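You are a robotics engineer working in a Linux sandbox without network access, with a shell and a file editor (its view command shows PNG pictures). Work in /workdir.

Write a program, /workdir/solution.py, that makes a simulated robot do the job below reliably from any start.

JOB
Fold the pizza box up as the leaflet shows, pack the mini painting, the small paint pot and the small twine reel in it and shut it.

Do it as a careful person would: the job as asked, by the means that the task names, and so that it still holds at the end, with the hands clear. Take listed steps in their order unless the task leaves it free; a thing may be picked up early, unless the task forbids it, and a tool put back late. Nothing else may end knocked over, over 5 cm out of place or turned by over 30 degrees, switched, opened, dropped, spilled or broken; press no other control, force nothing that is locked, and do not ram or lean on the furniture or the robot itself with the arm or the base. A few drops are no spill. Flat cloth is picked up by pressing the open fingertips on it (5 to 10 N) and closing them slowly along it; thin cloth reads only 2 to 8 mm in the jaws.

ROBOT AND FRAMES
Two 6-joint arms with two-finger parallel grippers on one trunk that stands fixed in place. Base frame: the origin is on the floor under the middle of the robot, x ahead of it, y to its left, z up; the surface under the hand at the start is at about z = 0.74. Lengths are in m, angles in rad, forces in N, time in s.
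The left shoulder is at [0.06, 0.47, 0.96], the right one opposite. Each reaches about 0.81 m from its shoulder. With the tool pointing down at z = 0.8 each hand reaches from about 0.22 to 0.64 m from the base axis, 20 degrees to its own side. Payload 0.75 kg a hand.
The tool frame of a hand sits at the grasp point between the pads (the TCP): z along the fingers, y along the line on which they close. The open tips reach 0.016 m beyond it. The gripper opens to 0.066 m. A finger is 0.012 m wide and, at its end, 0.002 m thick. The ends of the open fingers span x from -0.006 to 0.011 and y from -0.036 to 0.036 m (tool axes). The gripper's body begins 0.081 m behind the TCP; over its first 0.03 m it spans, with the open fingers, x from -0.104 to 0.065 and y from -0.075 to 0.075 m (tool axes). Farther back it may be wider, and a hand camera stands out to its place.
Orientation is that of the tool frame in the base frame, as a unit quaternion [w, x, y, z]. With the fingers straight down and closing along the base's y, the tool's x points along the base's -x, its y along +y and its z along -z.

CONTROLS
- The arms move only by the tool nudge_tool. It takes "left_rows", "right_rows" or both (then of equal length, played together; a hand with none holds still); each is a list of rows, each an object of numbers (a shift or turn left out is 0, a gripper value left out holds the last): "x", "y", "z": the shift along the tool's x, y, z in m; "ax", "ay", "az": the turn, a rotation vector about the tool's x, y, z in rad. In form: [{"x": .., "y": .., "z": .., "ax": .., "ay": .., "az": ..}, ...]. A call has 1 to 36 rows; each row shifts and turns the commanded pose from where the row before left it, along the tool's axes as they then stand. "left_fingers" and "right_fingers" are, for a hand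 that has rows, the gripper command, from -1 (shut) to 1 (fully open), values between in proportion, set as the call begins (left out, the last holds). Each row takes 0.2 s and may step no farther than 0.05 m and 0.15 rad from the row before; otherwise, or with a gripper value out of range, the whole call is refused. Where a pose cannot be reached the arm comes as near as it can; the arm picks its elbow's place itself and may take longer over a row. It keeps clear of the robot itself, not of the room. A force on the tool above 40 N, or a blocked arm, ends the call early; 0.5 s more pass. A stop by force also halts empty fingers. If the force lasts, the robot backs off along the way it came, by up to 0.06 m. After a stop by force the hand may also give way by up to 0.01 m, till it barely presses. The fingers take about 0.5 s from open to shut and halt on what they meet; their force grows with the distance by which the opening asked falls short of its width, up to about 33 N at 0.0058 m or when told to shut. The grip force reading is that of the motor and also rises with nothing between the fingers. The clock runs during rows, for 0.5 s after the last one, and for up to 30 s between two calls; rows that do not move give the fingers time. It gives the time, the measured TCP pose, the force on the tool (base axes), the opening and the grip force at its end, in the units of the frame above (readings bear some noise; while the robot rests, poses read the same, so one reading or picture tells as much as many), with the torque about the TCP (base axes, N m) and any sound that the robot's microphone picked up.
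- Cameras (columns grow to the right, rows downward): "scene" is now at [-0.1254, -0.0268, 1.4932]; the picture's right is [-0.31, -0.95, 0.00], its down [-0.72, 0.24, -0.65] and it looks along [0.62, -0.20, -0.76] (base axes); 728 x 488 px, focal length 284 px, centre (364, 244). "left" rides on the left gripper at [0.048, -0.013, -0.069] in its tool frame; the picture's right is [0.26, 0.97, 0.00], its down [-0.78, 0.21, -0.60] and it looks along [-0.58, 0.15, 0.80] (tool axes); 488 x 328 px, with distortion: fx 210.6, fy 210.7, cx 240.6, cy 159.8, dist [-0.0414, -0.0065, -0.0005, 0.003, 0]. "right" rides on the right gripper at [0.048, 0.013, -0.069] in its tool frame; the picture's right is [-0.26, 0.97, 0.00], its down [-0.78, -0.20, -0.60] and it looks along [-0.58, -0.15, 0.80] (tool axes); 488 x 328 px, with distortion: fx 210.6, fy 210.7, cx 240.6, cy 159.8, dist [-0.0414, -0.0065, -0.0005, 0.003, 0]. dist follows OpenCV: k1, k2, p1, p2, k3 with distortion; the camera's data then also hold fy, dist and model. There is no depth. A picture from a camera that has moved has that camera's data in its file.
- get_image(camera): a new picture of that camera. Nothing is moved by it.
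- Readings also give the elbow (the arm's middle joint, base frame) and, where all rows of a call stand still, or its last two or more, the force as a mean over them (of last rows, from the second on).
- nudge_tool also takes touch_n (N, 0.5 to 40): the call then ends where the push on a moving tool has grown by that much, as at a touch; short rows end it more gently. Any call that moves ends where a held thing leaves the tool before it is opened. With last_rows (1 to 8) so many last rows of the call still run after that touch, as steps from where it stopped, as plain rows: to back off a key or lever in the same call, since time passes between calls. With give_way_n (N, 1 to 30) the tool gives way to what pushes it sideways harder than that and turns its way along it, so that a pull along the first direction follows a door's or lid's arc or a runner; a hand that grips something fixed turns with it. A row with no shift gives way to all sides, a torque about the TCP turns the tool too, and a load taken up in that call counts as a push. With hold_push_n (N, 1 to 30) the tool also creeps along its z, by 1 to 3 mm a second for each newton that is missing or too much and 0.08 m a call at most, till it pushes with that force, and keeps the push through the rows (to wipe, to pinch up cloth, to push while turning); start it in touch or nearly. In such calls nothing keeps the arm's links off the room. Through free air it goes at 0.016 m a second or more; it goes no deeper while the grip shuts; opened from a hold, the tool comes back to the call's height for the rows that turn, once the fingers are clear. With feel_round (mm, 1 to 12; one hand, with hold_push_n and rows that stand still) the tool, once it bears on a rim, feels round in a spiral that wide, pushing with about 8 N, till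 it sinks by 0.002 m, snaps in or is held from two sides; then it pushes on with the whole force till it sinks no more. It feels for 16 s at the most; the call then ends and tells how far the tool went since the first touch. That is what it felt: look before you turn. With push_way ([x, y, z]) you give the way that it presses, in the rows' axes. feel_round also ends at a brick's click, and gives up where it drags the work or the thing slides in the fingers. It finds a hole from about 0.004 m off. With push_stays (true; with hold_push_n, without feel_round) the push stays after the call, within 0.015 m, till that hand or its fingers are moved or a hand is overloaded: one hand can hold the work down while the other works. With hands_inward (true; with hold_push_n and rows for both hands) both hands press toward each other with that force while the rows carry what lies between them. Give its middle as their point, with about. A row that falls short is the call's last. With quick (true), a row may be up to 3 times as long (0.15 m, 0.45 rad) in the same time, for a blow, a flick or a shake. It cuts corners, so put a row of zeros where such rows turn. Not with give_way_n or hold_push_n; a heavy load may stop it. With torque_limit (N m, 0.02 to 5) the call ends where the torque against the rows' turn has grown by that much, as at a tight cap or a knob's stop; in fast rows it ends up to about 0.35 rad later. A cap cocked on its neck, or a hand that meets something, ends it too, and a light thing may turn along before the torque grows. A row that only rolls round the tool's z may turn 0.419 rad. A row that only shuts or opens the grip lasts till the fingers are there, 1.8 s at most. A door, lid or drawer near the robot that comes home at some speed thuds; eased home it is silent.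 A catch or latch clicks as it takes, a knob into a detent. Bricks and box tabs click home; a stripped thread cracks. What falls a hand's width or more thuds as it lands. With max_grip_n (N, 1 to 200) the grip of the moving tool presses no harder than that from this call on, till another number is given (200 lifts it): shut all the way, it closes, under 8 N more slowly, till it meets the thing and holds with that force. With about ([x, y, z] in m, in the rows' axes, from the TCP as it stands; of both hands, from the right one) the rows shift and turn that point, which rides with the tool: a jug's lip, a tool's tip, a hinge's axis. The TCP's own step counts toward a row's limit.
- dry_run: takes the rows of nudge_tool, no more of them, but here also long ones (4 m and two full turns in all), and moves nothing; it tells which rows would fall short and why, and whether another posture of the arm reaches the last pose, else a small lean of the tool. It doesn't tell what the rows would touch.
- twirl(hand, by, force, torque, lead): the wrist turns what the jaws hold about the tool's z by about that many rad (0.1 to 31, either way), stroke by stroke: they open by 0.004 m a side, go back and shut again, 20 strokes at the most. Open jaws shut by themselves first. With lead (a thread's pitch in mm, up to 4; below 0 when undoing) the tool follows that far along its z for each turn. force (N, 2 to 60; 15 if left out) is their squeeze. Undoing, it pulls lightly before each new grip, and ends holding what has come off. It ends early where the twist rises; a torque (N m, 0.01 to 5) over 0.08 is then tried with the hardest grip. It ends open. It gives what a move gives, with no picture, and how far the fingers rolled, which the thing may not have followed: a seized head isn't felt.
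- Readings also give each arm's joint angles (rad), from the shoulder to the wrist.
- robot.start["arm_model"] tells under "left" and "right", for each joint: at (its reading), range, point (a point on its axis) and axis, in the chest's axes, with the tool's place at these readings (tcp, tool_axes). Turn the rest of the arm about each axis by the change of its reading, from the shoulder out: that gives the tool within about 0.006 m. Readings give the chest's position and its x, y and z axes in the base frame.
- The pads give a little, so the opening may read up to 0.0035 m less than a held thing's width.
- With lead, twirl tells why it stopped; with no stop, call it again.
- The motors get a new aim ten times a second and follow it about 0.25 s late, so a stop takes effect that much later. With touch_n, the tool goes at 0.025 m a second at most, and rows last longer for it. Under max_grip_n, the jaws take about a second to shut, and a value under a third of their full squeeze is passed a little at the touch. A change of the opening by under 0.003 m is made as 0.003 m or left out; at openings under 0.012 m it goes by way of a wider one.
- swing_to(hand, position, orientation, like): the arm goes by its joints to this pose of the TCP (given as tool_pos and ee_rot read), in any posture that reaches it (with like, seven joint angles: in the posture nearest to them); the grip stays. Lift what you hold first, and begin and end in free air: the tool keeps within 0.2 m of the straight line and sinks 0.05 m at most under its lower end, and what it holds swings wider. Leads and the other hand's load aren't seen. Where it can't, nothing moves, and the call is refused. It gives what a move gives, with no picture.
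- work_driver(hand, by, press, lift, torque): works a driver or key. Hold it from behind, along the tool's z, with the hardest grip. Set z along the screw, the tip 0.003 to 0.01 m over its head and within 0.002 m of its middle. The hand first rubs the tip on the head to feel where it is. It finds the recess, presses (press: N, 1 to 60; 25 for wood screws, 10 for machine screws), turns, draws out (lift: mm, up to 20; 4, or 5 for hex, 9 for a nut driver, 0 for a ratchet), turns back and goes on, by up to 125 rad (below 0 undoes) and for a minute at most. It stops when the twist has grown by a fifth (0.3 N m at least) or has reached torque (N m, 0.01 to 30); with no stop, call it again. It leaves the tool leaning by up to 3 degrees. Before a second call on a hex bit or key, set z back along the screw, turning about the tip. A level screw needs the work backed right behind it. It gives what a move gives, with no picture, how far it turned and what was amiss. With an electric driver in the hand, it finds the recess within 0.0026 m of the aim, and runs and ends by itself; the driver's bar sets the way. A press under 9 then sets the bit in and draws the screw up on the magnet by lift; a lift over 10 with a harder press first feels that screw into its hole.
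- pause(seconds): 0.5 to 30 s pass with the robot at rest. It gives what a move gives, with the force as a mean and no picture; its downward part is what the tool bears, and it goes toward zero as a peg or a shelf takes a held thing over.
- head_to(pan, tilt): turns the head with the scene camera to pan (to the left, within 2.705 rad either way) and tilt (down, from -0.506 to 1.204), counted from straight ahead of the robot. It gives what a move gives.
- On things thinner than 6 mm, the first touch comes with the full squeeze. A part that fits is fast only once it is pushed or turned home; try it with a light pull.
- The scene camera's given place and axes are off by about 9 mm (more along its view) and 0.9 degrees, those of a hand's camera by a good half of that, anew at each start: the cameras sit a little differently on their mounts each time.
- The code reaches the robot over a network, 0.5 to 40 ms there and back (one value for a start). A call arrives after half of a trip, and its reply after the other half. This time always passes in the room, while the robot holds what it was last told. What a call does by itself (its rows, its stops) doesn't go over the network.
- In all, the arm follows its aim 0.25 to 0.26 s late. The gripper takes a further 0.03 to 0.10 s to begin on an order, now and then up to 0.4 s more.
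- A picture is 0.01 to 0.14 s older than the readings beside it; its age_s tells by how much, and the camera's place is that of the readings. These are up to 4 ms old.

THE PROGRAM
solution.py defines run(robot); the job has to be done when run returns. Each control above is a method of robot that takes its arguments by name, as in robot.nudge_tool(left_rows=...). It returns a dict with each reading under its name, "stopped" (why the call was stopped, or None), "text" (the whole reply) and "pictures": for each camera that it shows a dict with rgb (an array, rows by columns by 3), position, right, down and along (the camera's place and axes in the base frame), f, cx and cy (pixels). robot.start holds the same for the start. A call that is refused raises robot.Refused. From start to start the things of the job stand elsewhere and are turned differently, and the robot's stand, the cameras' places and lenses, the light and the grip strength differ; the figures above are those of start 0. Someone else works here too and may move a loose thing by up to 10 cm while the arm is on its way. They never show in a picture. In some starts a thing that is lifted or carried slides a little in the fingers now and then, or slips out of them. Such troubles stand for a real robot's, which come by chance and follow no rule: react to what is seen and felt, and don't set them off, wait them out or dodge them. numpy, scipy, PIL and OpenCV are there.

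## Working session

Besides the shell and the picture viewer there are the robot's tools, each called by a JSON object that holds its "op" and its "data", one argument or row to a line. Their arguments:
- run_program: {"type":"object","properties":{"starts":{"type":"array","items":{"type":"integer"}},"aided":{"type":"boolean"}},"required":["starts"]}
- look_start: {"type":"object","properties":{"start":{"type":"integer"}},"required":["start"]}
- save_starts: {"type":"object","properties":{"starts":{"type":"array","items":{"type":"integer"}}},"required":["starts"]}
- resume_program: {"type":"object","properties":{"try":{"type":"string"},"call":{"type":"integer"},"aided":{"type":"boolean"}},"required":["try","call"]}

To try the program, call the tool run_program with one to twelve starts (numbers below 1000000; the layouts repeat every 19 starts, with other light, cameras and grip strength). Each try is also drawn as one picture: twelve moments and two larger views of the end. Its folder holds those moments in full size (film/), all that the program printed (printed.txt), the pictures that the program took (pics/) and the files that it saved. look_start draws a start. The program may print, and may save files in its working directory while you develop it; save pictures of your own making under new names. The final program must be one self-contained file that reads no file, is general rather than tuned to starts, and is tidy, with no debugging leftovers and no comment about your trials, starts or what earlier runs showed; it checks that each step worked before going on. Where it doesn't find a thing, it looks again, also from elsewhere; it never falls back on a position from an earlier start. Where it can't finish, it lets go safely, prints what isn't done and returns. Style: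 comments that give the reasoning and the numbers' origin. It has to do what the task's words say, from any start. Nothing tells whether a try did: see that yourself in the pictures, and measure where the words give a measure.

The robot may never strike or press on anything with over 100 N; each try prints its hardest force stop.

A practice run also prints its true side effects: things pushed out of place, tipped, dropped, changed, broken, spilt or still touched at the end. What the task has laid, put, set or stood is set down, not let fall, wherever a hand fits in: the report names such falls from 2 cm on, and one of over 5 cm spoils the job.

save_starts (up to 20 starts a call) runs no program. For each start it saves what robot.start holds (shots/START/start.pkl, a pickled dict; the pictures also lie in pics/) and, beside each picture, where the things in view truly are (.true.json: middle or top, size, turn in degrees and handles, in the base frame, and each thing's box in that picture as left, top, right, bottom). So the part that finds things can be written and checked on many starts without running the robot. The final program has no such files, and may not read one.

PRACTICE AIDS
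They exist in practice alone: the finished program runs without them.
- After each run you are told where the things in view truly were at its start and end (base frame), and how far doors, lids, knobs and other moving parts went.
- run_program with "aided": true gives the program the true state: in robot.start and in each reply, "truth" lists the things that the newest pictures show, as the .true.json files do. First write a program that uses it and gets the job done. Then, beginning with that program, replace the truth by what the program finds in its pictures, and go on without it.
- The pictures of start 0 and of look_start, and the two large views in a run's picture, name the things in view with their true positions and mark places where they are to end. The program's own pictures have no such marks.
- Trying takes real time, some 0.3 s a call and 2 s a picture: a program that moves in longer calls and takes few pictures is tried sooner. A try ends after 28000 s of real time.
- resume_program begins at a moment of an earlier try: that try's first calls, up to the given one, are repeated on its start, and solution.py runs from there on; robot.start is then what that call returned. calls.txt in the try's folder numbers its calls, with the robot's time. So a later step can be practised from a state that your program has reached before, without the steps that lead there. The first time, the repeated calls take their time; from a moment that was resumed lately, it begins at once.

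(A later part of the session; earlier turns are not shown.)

{"op": "run_program", "data": {
  "starts": [1,5,11,18],
  "aided": true
}}

```text
start 1: the program ran to its end; ended at 911 s after 644 calls; force stops 6, the hardest at 44 N; side effects: none; picture: runs/085_start1/film.png
truly, at the start (base frame, m): pizza box middle [0.348, -0.054, 0.741], turned 145.0 degrees; mini painting middle [0.514, 0.237, 0.752], turned -102.0 degrees; pizza box inside top [0.347, -0.056, 0.743], turned 145.0 degrees; small paint pot middle [0.426, 0.255, 0.754], turned -102.0 degrees; small twine reel middle [0.35, 0.271, 0.754], turned -102.0 degrees; pizza box back wall middle [0.279, -0.153, 0.741], turned to -0.0 degrees (shut 90.0, open 0.0); pizza box left side middle [0.443, -0.121, 0.741], turned to 0.0 degrees (shut 90.0, open 0.0); pizza box right side middle [0.254, 0.013, 0.741], turned to 0.0 degrees (shut 90.0, open 0.0); pizza box front wall middle [0.418, 0.044, 0.741], turned to -0.0 degrees (shut 90.0, open 0.0); pizza box left back ear middle [0.373, -0.219, 0.741], turned to 0.0 degrees (shut 90.0, open 0.0); kit tray middle [0.436, 0.253, 0.745], turned -102.0 degrees; pizza box wall top middle [0.434, 0.067, 0.741], turned to -0.0 degrees (shut 90.0, open 0.0); pizza box left front ear middle [0.513, -0.021, 0.741], turned to -0.0 degrees (shut 90.0, open 0.0); pizza box right front ear middle [0.325, 0.113, 0.741], turned to -0.0 degrees (shut 90.0, open 0.0); pizza box inner wall middle [0.45, 0.089, 0.741], turned to 0.0 degrees (shut 90.0, open 0.0); pizza box lid middle [0.212, -0.247, 0.741], turned to -0.0 degrees (shut 90.0, open 0.0)
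truly, at the end (base frame, m): pizza box middle [0.38, -0.084, 0.742], turned 178.0 degrees; mini painting middle [0.514, 0.237, 0.752], turned -102.0 degrees; pizza box inside top [0.38, -0.086, 0.743], turned 178.0 degrees; small paint pot middle [0.426, 0.255, 0.754], turned -102.0 degrees; small twine reel middle [0.35, 0.271, 0.754], turned -102.0 degrees; pizza box inner wall middle [0.384, 0.024, 0.799], turned to 72.0 degrees (shut 90.0, open 0.0); pizza box wall top middle [0.385, 0.043, 0.783], turned to 23.6 degrees (shut 90.0, open 0.0); pizza box front wall middle [0.385, 0.027, 0.761], turned to 51.8 degrees (shut 90.0, open 0.0); pizza box right front ear middle [0.317, 0.011, 0.77], turned to 91.6 degrees (shut 90.0, open 0.0); pizza box left front ear middle [0.448, 0.004, 0.768], turned to 94.1 degrees (shut 90.0, open 0.0); pizza box left back ear middle [0.443, -0.179, 0.767], turned to 92.4 degrees (shut 90.0, open 0.0); pizza box right back ear middle [0.308, -0.173, 0.77], turned to 92.4 degrees (shut 90.0, open 0.0); pizza box back wall middle [0.375, -0.205, 0.742], turned to -0.0 degrees (shut 90.0, open 0.0); pizza box left side middle [0.473, -0.088, 0.766], turned to 85.6 degrees (shut 90.0, open 0.0); pizza box right side middle [0.285, -0.08, 0.765], turned to 80.7 degrees (shut 90.0, open 0.0); pizza box lid middle [0.371, -0.32, 0.741], turned to 0.0 degrees (shut 90.0, open 0.0)
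truly, parts that move: pizza box back wall turns from 90 (shut) to 0 (open) degrees: -0 at the start, -0.5 to 0.8 on the way, -0 at the end; pizza box left side turns from 90 (shut) to 0 (open) degrees: 0 at the start, 0 to 149.2 on the way, 85.6 at the end; pizza box right side turns from 90 (shut) to 0 (open) degrees: 0 at the start, 0 to 147.9 on the way, 80.7 at the end; pizza box front wall turns from 90 (shut) to 0 (open) degrees: -0 at the start, -0.2 to 93 on the way, 51.8 at the end; pizza box left back ear turns from 90 (shut) to 0 (open) degrees: 0 at the start, -30.8 to 172 on the way, 92.4 at the end; pizza box wall top turns from 90 (shut) to 0 (open) degrees: -0 at the start, -0.2 to 60.9 on the way, 23.6 at the end; pizza box left front ear turns from 90 (shut) to 0 (open) degrees: -0 at the start, -30.3 to 167 on the way, 94.1 at the end; pizza box right front ear turns from 90 (shut) to 0 (open) degrees: -0 at the start, -31 to 165.5 on the way, 91.6 at the end
FAILED in roll Stuck('the inner wall does not click home') 
[644] end fS=86 nS=81 fFE=94 nFE=92 fBE=92 nBE=92 F=52 T=24 I=72 [380. -84.  -2.]

start 5: the program ran to its end; ended at 1006 s after 683 calls; force stops 1, the hardest at 40 N; side effects: none; picture: runs/085_start5/film.png
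truly, at the start (base frame, m): pizza box middle [0.293, -0.194, 0.741], turned 177.0 degrees; mini painting middle [0.38, 0.159, 0.752], turned 73.0 degrees; pizza box inside top [0.293, -0.196, 0.743], turned 177.0 degrees; small paint pot middle [0.466, 0.133, 0.754], turned 73.0 degrees; small twine reel middle [0.541, 0.111, 0.754], turned 73.0 degrees; kit tray middle [0.457, 0.136, 0.745], turned 73.0 degrees; yellow t-shirt middle [0.465, 0.405, 0.762], its own corners (two of the hem, then the upper outer ends) [[0.515, 0.429, 0.743], [0.461, 0.399, 0.742], [0.432, 0.467, 0.741], [0.509, 0.29, 0.741]], the middle of its top edge [0.419, 0.37, 0.742], 22% lying open; pizza box front wall middle [0.299, -0.074, 0.741], turned to -0.0 degrees (shut 90.0, open 0.0); pizza box left side middle [0.409, -0.2, 0.741], turned to 0.0 degrees (shut 90.0, open 0.0); pizza box wall top middle [0.3, -0.046, 0.741], turned to -0.0 degrees (shut 90.0, open 0.0); pizza box left front ear middle [0.415, -0.078, 0.741], turned to -0.0 degrees (shut 90.0, open 0.0); pizza box right side middle [0.178, -0.189, 0.741], turned to 0.0 degrees (shut 90.0, open 0.0); pizza box back wall middle [0.287, -0.315, 0.741], turned to -0.0 degrees (shut 90.0, open 0.0); pizza box inner wall middle [0.302, -0.02, 0.741], turned to 0.0 degrees (shut 90.0, open 0.0); pizza box left back ear middle [0.403, -0.32, 0.741], turned to 0.0 degrees (shut 90.0, open 0.0); box leaflet middle [0.58, -0.266, 0.873], turned -94.0 degrees
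truly, at the end (base frame, m): pizza box middle [0.409, -0.149, 0.742], turned 171.0 degrees; mini painting middle [0.38, 0.159, 0.752], turned 73.0 degrees; pizza box inside top [0.409, -0.15, 0.743], turned 171.0 degrees; small paint pot middle [0.466, 0.133, 0.754], turned 73.0 degrees; pizza box right front ear middle [0.327, -0.012, 0.763], turned to -1.5 degrees (shut 90.0, open 0.0); pizza box inner wall middle [0.436, 0.024, 0.741], turned to 0.1 degrees (shut 90.0, open 0.0); pizza box wall top middle [0.432, -0.002, 0.742], turned to -0.1 degrees (shut 90.0, open 0.0); pizza box front wall middle [0.428, -0.029, 0.742], turned to 0.0 degrees (shut 90.0, open 0.0); kit tray middle [0.457, 0.136, 0.745], turned 73.0 degrees; pizza box right side middle [0.309, -0.133, 0.763], turned to 65.5 degrees (shut 90.0, open 0.0); pizza box left front ear middle [0.485, -0.067, 0.766], turned to 91.6 degrees (shut 90.0, open 0.0); pizza box right back ear middle [0.318, -0.228, 0.775], turned to 91.6 degrees (shut 90.0, open 0.0); pizza box left side middle [0.499, -0.163, 0.766], turned to 89.3 degrees (shut 90.0, open 0.0); pizza box back wall middle [0.39, -0.268, 0.742], turned to -0.0 degrees (shut 90.0, open 0.0); pizza box left back ear middle [0.458, -0.249, 0.766], turned to 93.7 degrees (shut 90.0, open 0.0); box leaflet middle [0.61, -0.275, 0.873], turned -97.0 degrees
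truly, parts that move: pizza box front wall turns from 90 (shut) to 0 (open) degrees: -0 at the start, -1.8 to 0.5 on the way, 0 at the end; pizza box left side turns from 90 (shut) to 0 (open) degrees: 0 at the start, 0 to 157.5 on the way, 89.3 at the end; pizza box wall top turns from 90 (shut) to 0 (open) degrees: -0 at the start, -0.2 to 0.4 on the way, -0.1 at the end; pizza box left front ear turns from 90 (shut) to 0 (open) degrees: -0 at the start, -62.4 to 167.7 on the way, 91.6 at the end; pizza box right side turns from 90 (shut) to 0 (open) degrees: 0 at the start, 0 to 142.2 on the way, 65.5 at the end; pizza box back wall turns from 90 (shut) to 0 (open) degrees: -0 at the start, -0.4 to 1.9 on the way, -0 at the end; pizza box inner wall turns from 90 (shut) to 0 (open) degrees: 0 at the start, 0 to 1 on the way, 0.1 at the end; pizza box left back ear turns from 90 (shut) to 0 (open) degrees: 0 at the start, -62.9 to 172 on the way, 93.7 at the end
FAILED in e4 Stuck('the near front ear does not stay in') 
[683] end fS=89 nS=66 fFE=92 nFE=-2 fBE=94 nBE=92 [ 409. -149.   -9.]

start 11: the program ran to its end; ended at 1004 s after 730 calls; force stops 12, the hardest at 49 N; side effects: none; picture: runs/085_start11/film.png
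truly, at the start (base frame, m): pizza box middle [0.383, -0.257, 0.741], turned -153.0 degrees; mini painting middle [0.508, 0.11, 0.752], turned -86.0 degrees; pizza box inside top [0.384, -0.258, 0.743], turned -153.0 degrees; small paint pot middle [0.418, 0.103, 0.754], turned -86.0 degrees; small twine reel middle [0.34, 0.097, 0.754], turned -86.0 degrees; kit tray middle [0.428, 0.104, 0.745], turned -86.0 degrees; pizza box back wall middle [0.437, -0.365, 0.741], turned to -0.0 degrees (shut 90.0, open 0.0); pizza box right side middle [0.28, -0.308, 0.741], turned to 0.0 degrees (shut 90.0, open 0.0); pizza box right back ear middle [0.333, -0.416, 0.741], turned to 0.0 degrees (shut 90.0, open 0.0); pizza box inner wall middle [0.305, -0.1, 0.741], turned to 0.0 degrees (shut 90.0, open 0.0); pizza box left side middle [0.486, -0.205, 0.741], turned to 0.0 degrees (shut 90.0, open 0.0); pizza box left front ear middle [0.432, -0.095, 0.741], turned to -0.0 degrees (shut 90.0, open 0.0); pizza box left back ear middle [0.54, -0.312, 0.741], turned to 0.0 degrees (shut 90.0, open 0.0); pizza box front wall middle [0.329, -0.148, 0.741], turned to -0.0 degrees (shut 90.0, open 0.0); pizza box wall top middle [0.317, -0.124, 0.741], turned to -0.0 degrees (shut 90.0, open 0.0); pizza box right front ear middle [0.225, -0.199, 0.741], turned to -0.0 degrees (shut 90.0, open 0.0)
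truly, at the end (base frame, m): pizza box middle [0.32, -0.123, 0.741], turned 176.0 degrees; mini painting middle [0.508, 0.11, 0.752], turned -86.0 degrees; pizza box inside top [0.32, -0.125, 0.743], turned 176.0 degrees; small paint pot middle [0.418, 0.103, 0.754], turned -86.0 degrees; small twine reel middle [0.34, 0.097, 0.754], turned -86.0 degrees; pizza box inner wall middle [0.328, -0.016, 0.799], turned to 71.4 degrees (shut 90.0, open 0.0); pizza box wall top middle [0.33, 0.003, 0.783], turned to 24.2 degrees (shut 90.0, open 0.0); pizza box front wall middle [0.328, -0.012, 0.761], turned to 52.5 degrees (shut 90.0, open 0.0); pizza box left back ear middle [0.38, -0.22, 0.768], turned to 90.9 degrees (shut 90.0, open 0.0); pizza box right front ear middle [0.261, -0.028, 0.77], turned to 94.5 degrees (shut 90.0, open 0.0); pizza box left front ear middle [0.391, -0.035, 0.768], turned to 91.2 degrees (shut 90.0, open 0.0); pizza box right back ear middle [0.245, -0.21, 0.769], turned to 91.4 degrees (shut 90.0, open 0.0); pizza box back wall middle [0.312, -0.244, 0.741], turned to 0.0 degrees (shut 90.0, open 0.0); pizza box left side middle [0.414, -0.13, 0.766], turned to 84.9 degrees (shut 90.0, open 0.0); pizza box right side middle [0.225, -0.116, 0.765], turned to 81.1 degrees (shut 90.0, open 0.0); pizza box lid middle [0.303, -0.359, 0.741], turned to -0.0 degrees (shut 90.0, open 0.0)
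truly, parts that move: pizza box back wall turns from 90 (shut) to 0 (open) degrees: -0 at the start, -0.4 to 0.8 on the way, 0 at the end; pizza box right side turns from 90 (shut) to 0 (open) degrees: 0 at the start, 0 to 142.9 on the way, 81.1 at the end; pizza box right back ear turns from 90 (shut) to 0 (open) degrees: 0 at the start, -17.6 to 172 on the way, 91.4 at the end; pizza box inner wall turns from 90 (shut) to 0 (open) degrees: 0 at the start, -1.3 to 120.7 on the way, 71.4 at the end; pizza box left side turns from 90 (shut) to 0 (open) degrees: 0 at the start, 0 to 148.8 on the way, 84.9 at the end; pizza box left front ear turns from 90 (shut) to 0 (open) degrees: -0 at the start, -29.3 to 167.1 on the way, 91.2 at the end; pizza box left back ear turns from 90 (shut) to 0 (open) degrees: 0 at the start, -29.8 to 172 on the way, 90.9 at the end; pizza box front wall turns from 90 (shut) to 0 (open) degrees: -0 at the start, -0 to 91.5 on the way, 52.5 at the end
FAILED in roll Stuck('the inner wall does not click home') 
[730] end fS=85 nS=81 fFE=91 nFE=94 fBE=91 nBE=91 F=52 T=24 I=71 [ 320. -123.   -4.]

start 18: the program ran to its end; ended at 1062 s after 729 calls; force stops 6, the hardest at 42 N; side effects: none; picture: runs/085_start18/film.png
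truly, at the start (base frame, m): pizza box middle [0.5, -0.242, 0.741], turned 178.0 degrees; mini painting middle [0.53, 0.095, 0.752], turned -110.0 degrees; pizza box inside top [0.5, -0.244, 0.743], turned 178.0 degrees; small paint pot middle [0.445, 0.125, 0.754], turned -110.0 degrees; small twine reel middle [0.372, 0.152, 0.754], turned -110.0 degrees; pizza box right side middle [0.384, -0.237, 0.741], turned to 0.0 degrees (shut 90.0, open 0.0); pizza box right front ear middle [0.39, -0.115, 0.741], turned to -0.0 degrees (shut 90.0, open 0.0); pizza box front wall middle [0.505, -0.121, 0.741], turned to -0.0 degrees (shut 90.0, open 0.0); pizza box right back ear middle [0.38, -0.357, 0.741], turned to 0.0 degrees (shut 90.0, open 0.0); pizza box wall top middle [0.506, -0.094, 0.741], turned to -0.0 degrees (shut 90.0, open 0.0); pizza box back wall middle [0.495, -0.363, 0.741], turned to -0.0 degrees (shut 90.0, open 0.0); pizza box inner wall middle [0.507, -0.067, 0.741], turned to 0.0 degrees (shut 90.0, open 0.0); kit tray middle [0.454, 0.122, 0.745], turned -110.0 degrees; pizza box left side middle [0.615, -0.247, 0.741], turned to 0.0 degrees (shut 90.0, open 0.0); pizza box left front ear middle [0.62, -0.124, 0.741], turned to -0.0 degrees (shut 90.0, open 0.0); pizza box left back ear middle [0.61, -0.367, 0.741], turned to 0.0 degrees (shut 90.0, open 0.0)
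truly, at the end (base frame, m): pizza box middle [0.356, -0.075, 0.741], turned -178.0 degrees; mini painting middle [0.53, 0.095, 0.752], turned -110.0 degrees; pizza box inside top [0.356, -0.076, 0.743], turned -178.0 degrees; small paint pot middle [0.445, 0.125, 0.754], turned -110.0 degrees; small twine reel middle [0.372, 0.152, 0.754], turned -110.0 degrees; pizza box inner wall middle [0.352, 0.03, 0.795], turned to 73.3 degrees (shut 90.0, open 0.0); pizza box wall top middle [0.351, 0.052, 0.783], turned to 32.8 degrees (shut 90.0, open 0.0); pizza box front wall middle [0.352, 0.037, 0.761], turned to 52.0 degrees (shut 90.0, open 0.0); pizza box left back ear middle [0.427, -0.164, 0.768], turned to 92.2 degrees (shut 90.0, open 0.0); pizza box right back ear middle [0.292, -0.169, 0.769], turned to 93.1 degrees (shut 90.0, open 0.0); pizza box back wall middle [0.361, -0.195, 0.741], turned to 0.0 degrees (shut 90.0, open 0.0); pizza box left side middle [0.45, -0.071, 0.766], turned to 84.2 degrees (shut 90.0, open 0.0); pizza box right side middle [0.262, -0.079, 0.765], turned to 82.7 degrees (shut 90.0, open 0.0); pizza box lid middle [0.366, -0.311, 0.741], turned to -0.0 degrees (shut 90.0, open 0.0); kit tray middle [0.455, 0.122, 0.745], turned -110.0 degrees; pizza box left lid wing middle [0.472, -0.31, 0.742], turned to 0.1 degrees (shut 90.0, open 0.0)
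truly, parts that move: pizza box right side turns from 90 (shut) to 0 (open) degrees: 0 at the start, 0 to 147.3 on the way, 82.7 at the end; pizza box right front ear turns from 90 (shut) to 0 (open) degrees: -0 at the start, -23.2 to 165.5 on the way, 88.4 at the end; pizza box front wall turns from 90 (shut) to 0 (open) degrees: -0 at the start, -0.2 to 92.5 on the way, 52 at the end; pizza box right back ear turns from 90 (shut) to 0 (open) degrees: 0 at the start, -23.3 to 172 on the way, 93.1 at the end; pizza box wall top turns from 90 (shut) to 0 (open) degrees: -0 at the start, -0.2 to 61.8 on the way, 32.8 at the end; pizza box back wall turns from 90 (shut) to 0 (open) degrees: -0 at the start, -0.5 to 1.1 on the way, 0 at the end; pizza box inner wall turns from 90 (shut) to 0 (open) degrees: 0 at the start, 0 to 122.8 on the way, 73.3 at the end; pizza box left side turns from 90 (shut) to 0 (open) degrees: 0 at the start, 0 to 145.7 on the way, 84.2 at the end
FAILED in roll Stuck('the inner wall does not click home') 
[729] end fS=84 nS=83 fFE=93 nFE=88 fBE=92 nBE=93 F=52 T=33 I=73 [356. -75.   2.]
```

```bash
cd /workdir; ls; wc -l src/*; cat lg.sh; cat harness.py
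```

```text
__pycache__
bl.py
bl2.py
core.py
dev.py
harness.py
lg.sh
mk.py
mont.py
old
ops.py
pics
ra.py
rig.py
rl.py
runs
shots
solution.py
src
start0
t1.py
t10.py
t11.py
t12.py
t13.py
t2.py
t3.py
t4.py
t5.py
t6.py
t7.py
t8.py
t9.py
tg.py
tk.py
tmp
tr.py
  238 src/a_base.py
  266 src/b_arm.py
  374 src/c_box.py
   86 src/d_room.py
  357 src/e_job.py
  437 src/f_fold.py
 1758 total
#!/bin/bash
# brief log
grep -v "^\[[0-9]*\] look [rl-]  |" runs/$1/log.txt | grep -v "prepared fold_up" | sed -e 's/stopped in row/row/; s/the force on the tool passed its limit at/F/; s/(the readings.*@/@/; s/; the commanded pose.*@/@/; s/ play [0-9]*//; s/ [0-9.]*s$//; s/err \[[^]]*\]//; s/  */ /g' | cut -c1-${2:-150}
"""dev helpers: call counting, checkpoints, truth printing"""
import signal, time, pickle, os, sys, numpy as np, cv2, traceback
import core
from core import *
np.set_printoptions(precision=1,suppress=True,linewidth=200)
def _late(*a): raise SystemExit('WATCHDOG')
signal.signal(signal.SIGALRM,_late); T0=time.time(); LIMIT=[2400]
def pet():
    if time.time()-T0>LIMIT[0]: _late()
    signal.alarm(240)
class Spy:
    def __init__(s,robot,n=0):
        pet(); s.r=robot; s.n=n; s.start=robot.start; s.Refused=robot.Refused
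        s.truth={t['name']:t for t in robot.start.get('truth',[])}; s.fresh={}; s.pics=[]; s.raw={}; s.last=robot.start; s.npic=0
    def __getattr__(s,k):
        def f(**kw):
            s.n+=1; pet()
            r=getattr(s.r,k)(**kw)
            if k!='get_image': s.last=r
            else:
                s.npic+=1
                s.fresh={t['name']:t for t in r.get('truth',[])}; s.truth.update(s.fresh); s.raw[kw['camera']]=r['pictures'][kw['camera']]
            if r['stopped']: print('   [%d] STOPPED'%s.n,r['stopped'][:150],'@',caller())
            for l in r['text'].split('\n'):
                if any(w in l.lower() for w in ('sound','click','thud','hear','short','slip')): print('   [%d]'%s.n,l[:150],'@',caller())
            return r
        return f
def caller():
    fs=[f for f in traceback.extract_stack() if f.filename.endswith('core.py') and f.name not in ('play','move','follow','push','grip')]
    return ' '.join('%s:%d'%(f.name,f.lineno) for f in fs[-3:])
def save(job,name):
    r=job.robot; job.robot=None
    pickle.dump((r.n,{k:v for k,v in job.__dict__.items() if k!='look'}),open(f'ck_{name}.pkl','wb')); job.robot=r
    print('CHECKPOINT',name,'call',r.n,'t=%.0f real %.0f cpu %.0f'%(r.last['time'],time.time()-T0,time.process_time()))
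def load(robot,path,cls=None):
    n,d=pickle.load(open('/workdir/runs/'+path+'.pkl','rb'))
    j=(cls or Dev).__new__(cls or Dev); j.__dict__.update(pinned=None,carrying=False); j.__dict__.update(d); j.robot=Spy(robot,n)
    return j
TN={'left side':'far side','right side':'near side','left front ear':'far front ear','right front ear':'near front ear','left back ear':'far back ear','right back ear':'near back ear','front wall':'front','wall top':'top','inner wall':'inner','back wall':'back','lid':'lid','left lid wing':'far wing','right lid wing':'near wing','lid flap':'flap'}
SH={'far side':'fS','near side':'nS','far front ear':'fFE','near front ear':'nFE','far back ear':'fBE','near back ear':'nBE','front':'F','top':'T','inner':'I','back':'B','lid':'L','far wing':'fW','near wing':'nW','flap':'P'}
def true_angles(job):
    T=job.robot.truth
    return {v:T['pizza box '+k]['now'] for k,v in TN.items() if 'pizza box '+k in T}
def true_place(job):
    b=job.robot.truth.get('pizza box')
    return np.array([*b['centre'][:2],wrap(np.radians(b['yaw']+180))]) if b else None
def keep_pic(job,cam,tag):
    p=job.robot.raw[cam]; im=p['rgb'][...,::-1].copy()
    if cam=='scene':
        c=Camera.of(p).project(np.array([job.box.place[0],job.box.place[1]-0.05,0.79])); k=p['f']*0.4
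        M=np.array([[k/244,0,c[0]-k],[0,k/244,c[1]-k*328/488]])
        im=cv2.warpAffine(im,M,(488,328),flags=cv2.INTER_CUBIC|cv2.WARP_INVERSE_MAP)
    else: im=im[::-1,::-1].copy()
    cv2.putText(im,'%d %s'%(job.robot.n,tag),(4,16),0,0.55,(0,0,255),2)
    job.robot.pics.append(im); P=job.robot.pics[-16:]; w=4 if len(P)>6 else 3
    P=P+[im*0]*(-len(P)%w)
    cv2.imwrite('sheet.png',np.vstack([np.hstack(P[i:i+w]) for i in range(0,len(P),w)]))
def snap(job,cam='scene',tag=''):
    job.robot.get_image(camera=cam); keep_pic(job,cam,tag)
    print('[%d]'%job.robot.n,tag,' '.join('%s=%.0f'%(SH[k],v) for k,v in true_angles(job).items() if abs(v)>1),true_place(job)*[1000,1000,57.3] if true_place(job) is not None else '')
_track=core.track
JOB=[None]
def logged_track(box,above,camera,guesses,arm=None,near=None):
    j=JOB[0]; t=time.process_time(); out=_track(box,above,camera,guesses,arm,near); b,play,share=out
    if j is None: return out
    ta,tp=true_angles(j),true_place(j)
    worked={n for g in guesses for n in g}
    s=' '.join('%s=%.0f'%(SH[k],b[k])+('(%+.0f)'%(b[k]-ta[k]) if k in ta and abs(b[k]-ta[k])>2.5 else '')+('!!' if k in ta and abs(b[k]-ta[k])>8 else '') for k in SH if k in worked or abs(b[k]-box[k])>4 or abs(b[k]-ta.get(k,b[k]))>4)
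    e=''
    if tp is not None:
        d=(b.place-tp)*[1000,1000,57.3]
        if getattr(j,'gauge',None) is None: j.gauge=d
        e='err %s'%(d-j.gauge)
    print('[%d] look %s %s | at %s %s play %.0f share %.2f %.1fs'%(j.robot.n,arm.name[0] if arm else '-',s,np.round(b.place*[1000,1000,57.3]),e,np.abs(play).max()*1e3,share,time.process_time()-t))
    import copy
    pickle.dump(dict(box=(box.place,box.angles),above=j.robot.raw['scene'],err=j.scene_error,guesses=guesses,arm=arm,near=(j.robot.raw[arm.name],near.joints,near.width) if arm else None,truth=(tp,ta),gauge=getattr(j,'gauge',None),out=(b.place,b.angles,play,share)),open('look_%04d.pkl'%j.robot.n,'wb'))
    if guesses or share<0.6: keep_pic(j,arm.name if arm else 'scene',' '.join(SH[k] for k in worked))
    return out
core.track=logged_track
Base=getattr(core,'Job',Folder)
TRACE=[None]
class Dev(Base):
    def play(self,arm,*a,**k):
        try: return super().play(arm,*a,**k)
        finally:
            c=caller()
            if TRACE[0] and TRACE[0](arm,c): trace(self,arm,c.split()[-1])
    def swing(self,arm,p,R):
        if arm.lost: print('   resync',arm.name[0],np.round((arm.pose()[0]-arm.forward(arm.goal)[0])*1e3))
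        return super().swing(arm,p,R)
    def look(self,*a,**k):
        JOB[0]=self; return super().look(*a,**k)
    def shift(self,handle,place):
        print('[%d] shift'%self.robot.n,'press' if handle.force.any() else 'clamp',handle.at,'from',np.round(self.box.place*[1000,1000,57.3]),'to',np.round(place*[1000,1000,57.3]))
        return super().shift(handle,place)
    def prepare(self,works,drift=np.zeros(3)):
        t=time.process_time(); k=super().prepare(works,drift); here=self.box.place[None]
        print('[%d] prepared %s: %d rooms'%(self.robot.n,sys._getframe(1).f_code.co_name,k),np.array([self.room_for(w,here)[0] for w in works])*1e3,'box %.1f'%(self.room_for_box(here,drift)[0]*1e3),'%.1fs'%(time.process_time()-t))
        return k
def rep(j,a,tag=''):
    L=j.robot.last; t=[j.where(a,finger(s,a.width)) for s in (1,-1)]
    print(f'[{j.robot.n}]',tag,'tips',t[0],t[1],'w %.1f'%(a.width*1e3),'F',j.box.R.T@np.array(L[a.name+'_contact_force']),'grip',L[a.name+'_grip_force'])
STEPS=[('cal',lambda j:j.survey()),
 ('fs',lambda j:j.fold_up('far side',80)),('ns',lambda j:j.fold_up('near side',79)),
 ('e1',lambda j:j.fold_ear('near','back')),('e2',lambda j:j.fold_ear('far','back')),('e3',lambda j:j.fold_ear('far','front')),('e4',lambda j:j.fold_ear('near','front')),
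 ('rf',lambda j:j.raise_front()),('roll',lambda j:j.roll_front()),
 ('fw',lambda j:j.fold_up('far wing',86)),('nw',lambda j:j.fold_up('near wing',86)),('flap',lambda j:j.fold_up('flap',48,125)),
 ('back',lambda j:j.raise_back()),('lid',lambda j:j.shut_lid())]
def quiet():
    global OUT
    OUT=sys.stdout; sys.stdout=open('log.txt','w',buffering=1)
def go(robot,ck=None,last=None,steps=None):
    quiet()
    steps=steps or STEPS; names=[n for n,_ in steps]
    if robot.start['time']>1 and not ck: ck=find_ck(robot); print('from',ck)
    if ck: j=load(robot,ck); first=names.index(ck.split('ck_')[1])+1
    else: j=Dev(Spy(robot)); first=0
    JOB[0]=j
    try:
        for n,f in steps[first:names.index(last)+1 if last else None]:
            f(j); save(j,n)
    except (Stuck,Stopped,robot.Refused) as e:
        print('FAILED in',n,repr(e),traceback.format_exc()[-500:] if not isinstance(e,Stuck) else '')
    if j.box is not None: snap(j,'scene','end')
    print(''.join(open('log.txt').readlines()[-2:]),file=OUT)
    return j
def angle_now(j,name,arm=None):
    for c in ([arm.name] if arm else [])+['scene']:
        j.robot.get_image(camera=c)
        k=[a for a,b in TN.items() if b==name][0]
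        if 'pizza box '+k in j.robot.fresh: return j.robot.fresh['pizza box '+k]['now']
    return np.nan
def verbose_pinch(name):
    st=Pinch.step
    def step(p,tilt,width,opening,grip,down,*a,**k):
        try: st(p,tilt,width,opening,grip,down,*a,**k)
        finally:
            j=p.bench; L=j.robot.last; t=[j.where(p.arm,finger(s*p.side,p.arm.width)) for s in (1,-1)]
            an=angle_now(j,name or p.name,p.arm); b=j.robot.fresh.get('pizza box')
            print('  [%d] t%.1f op %s g%d in %s out %s w %.1f F %s sq %.0f | %.0f'%(j.robot.n,tilt,opening and round(opening),grip,t[0],t[1],p.width,np.round(j.box.R.T@np.array(L['right_contact_force'])),p.arm.squeeze,an),b['centre'][:2] if b else '')
    Pinch.step=step

def trace(j,a,tag):
    L=j.robot.last; t=[j.where(a,finger(s,a.width)) for s in (1,-1)]; n=j.robot.n
    gp,gR=a.forward(a.goal); miss=(a.pose()[0]-gp)@j.box.R/MM
    old=true_angles(j)
    for c in CAMS:
        c=a.name if c=='hand' else c
        j.robot.get_image(camera=c); keep_pic(j,c,tag)
    tp=true_place(j); d=np.r_[(tp[:2]-j.box.place[:2])@j.box.R[:2,:2]*1e3,np.degrees(tp[2]-j.box.place[2])]+(j.gauge*0 if getattr(j,'gauge',None) is not None else 0)
    print(f'  [{n}]',tag,a.name[0],np.round(t[0]),np.round(t[1]),'miss',np.round(miss),'w%.0f'%(a.width*1e3),'F',np.round(j.box.R.T@np.array(L[a.name+'_contact_force'])),'g%.0f'%L[a.name+'_grip_force'],'|',' '.join('%s=%.0f'%(SH[k],v) for k,v in true_angles(j).items() if abs(v-old.get(k,0))>1.5),'box',np.round(d),'z%.0f'%((j.robot.truth['pizza box']['centre'][2]-0.741)*1e3))
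CAMS=['scene']
def find_ck(robot):
    import glob,re
    for f in sorted(glob.glob('/workdir/runs/*/log.txt'),reverse=True):
        for m in re.finditer(r'CHECKPOINT (\w+) call (\d+) t=(\d+)',open(f).read()):
            if abs(int(m[3])-robot.start['time'])<0.6:
                p=f.split('/')[-2]+'/ck_'+m[1]
                a=pickle.load(open('/workdir/runs/'+p+'.pkl','rb'))[1]['arms']['right']
                if np.abs(a.forward(a.joints)[0]-robot.start['right_tool_pos']).max()<0.003: return p
    raise SystemExit('no checkpoint')

def limited(n,f):
    def g(j):
        k=[0]; look=j.look
        def l(arm=None,guesses=()):
            look(arm,guesses); k[0]+=bool(guesses)
            if k[0]>=n: raise Stuck('enough')
        j.look=l
        try: f(j)
        finally: del j.look
    return g
def on(arm,*names,cam='scene'):
    CAMS[:]=[cam]
    TRACE[0]=lambda a,c: arm in(a.name,'both') and any(n in c for n in names) and not any(n in c for n in('prepare','approach','travel','leave','withdraw','hold_down'))
S=dict(STEPS)
```

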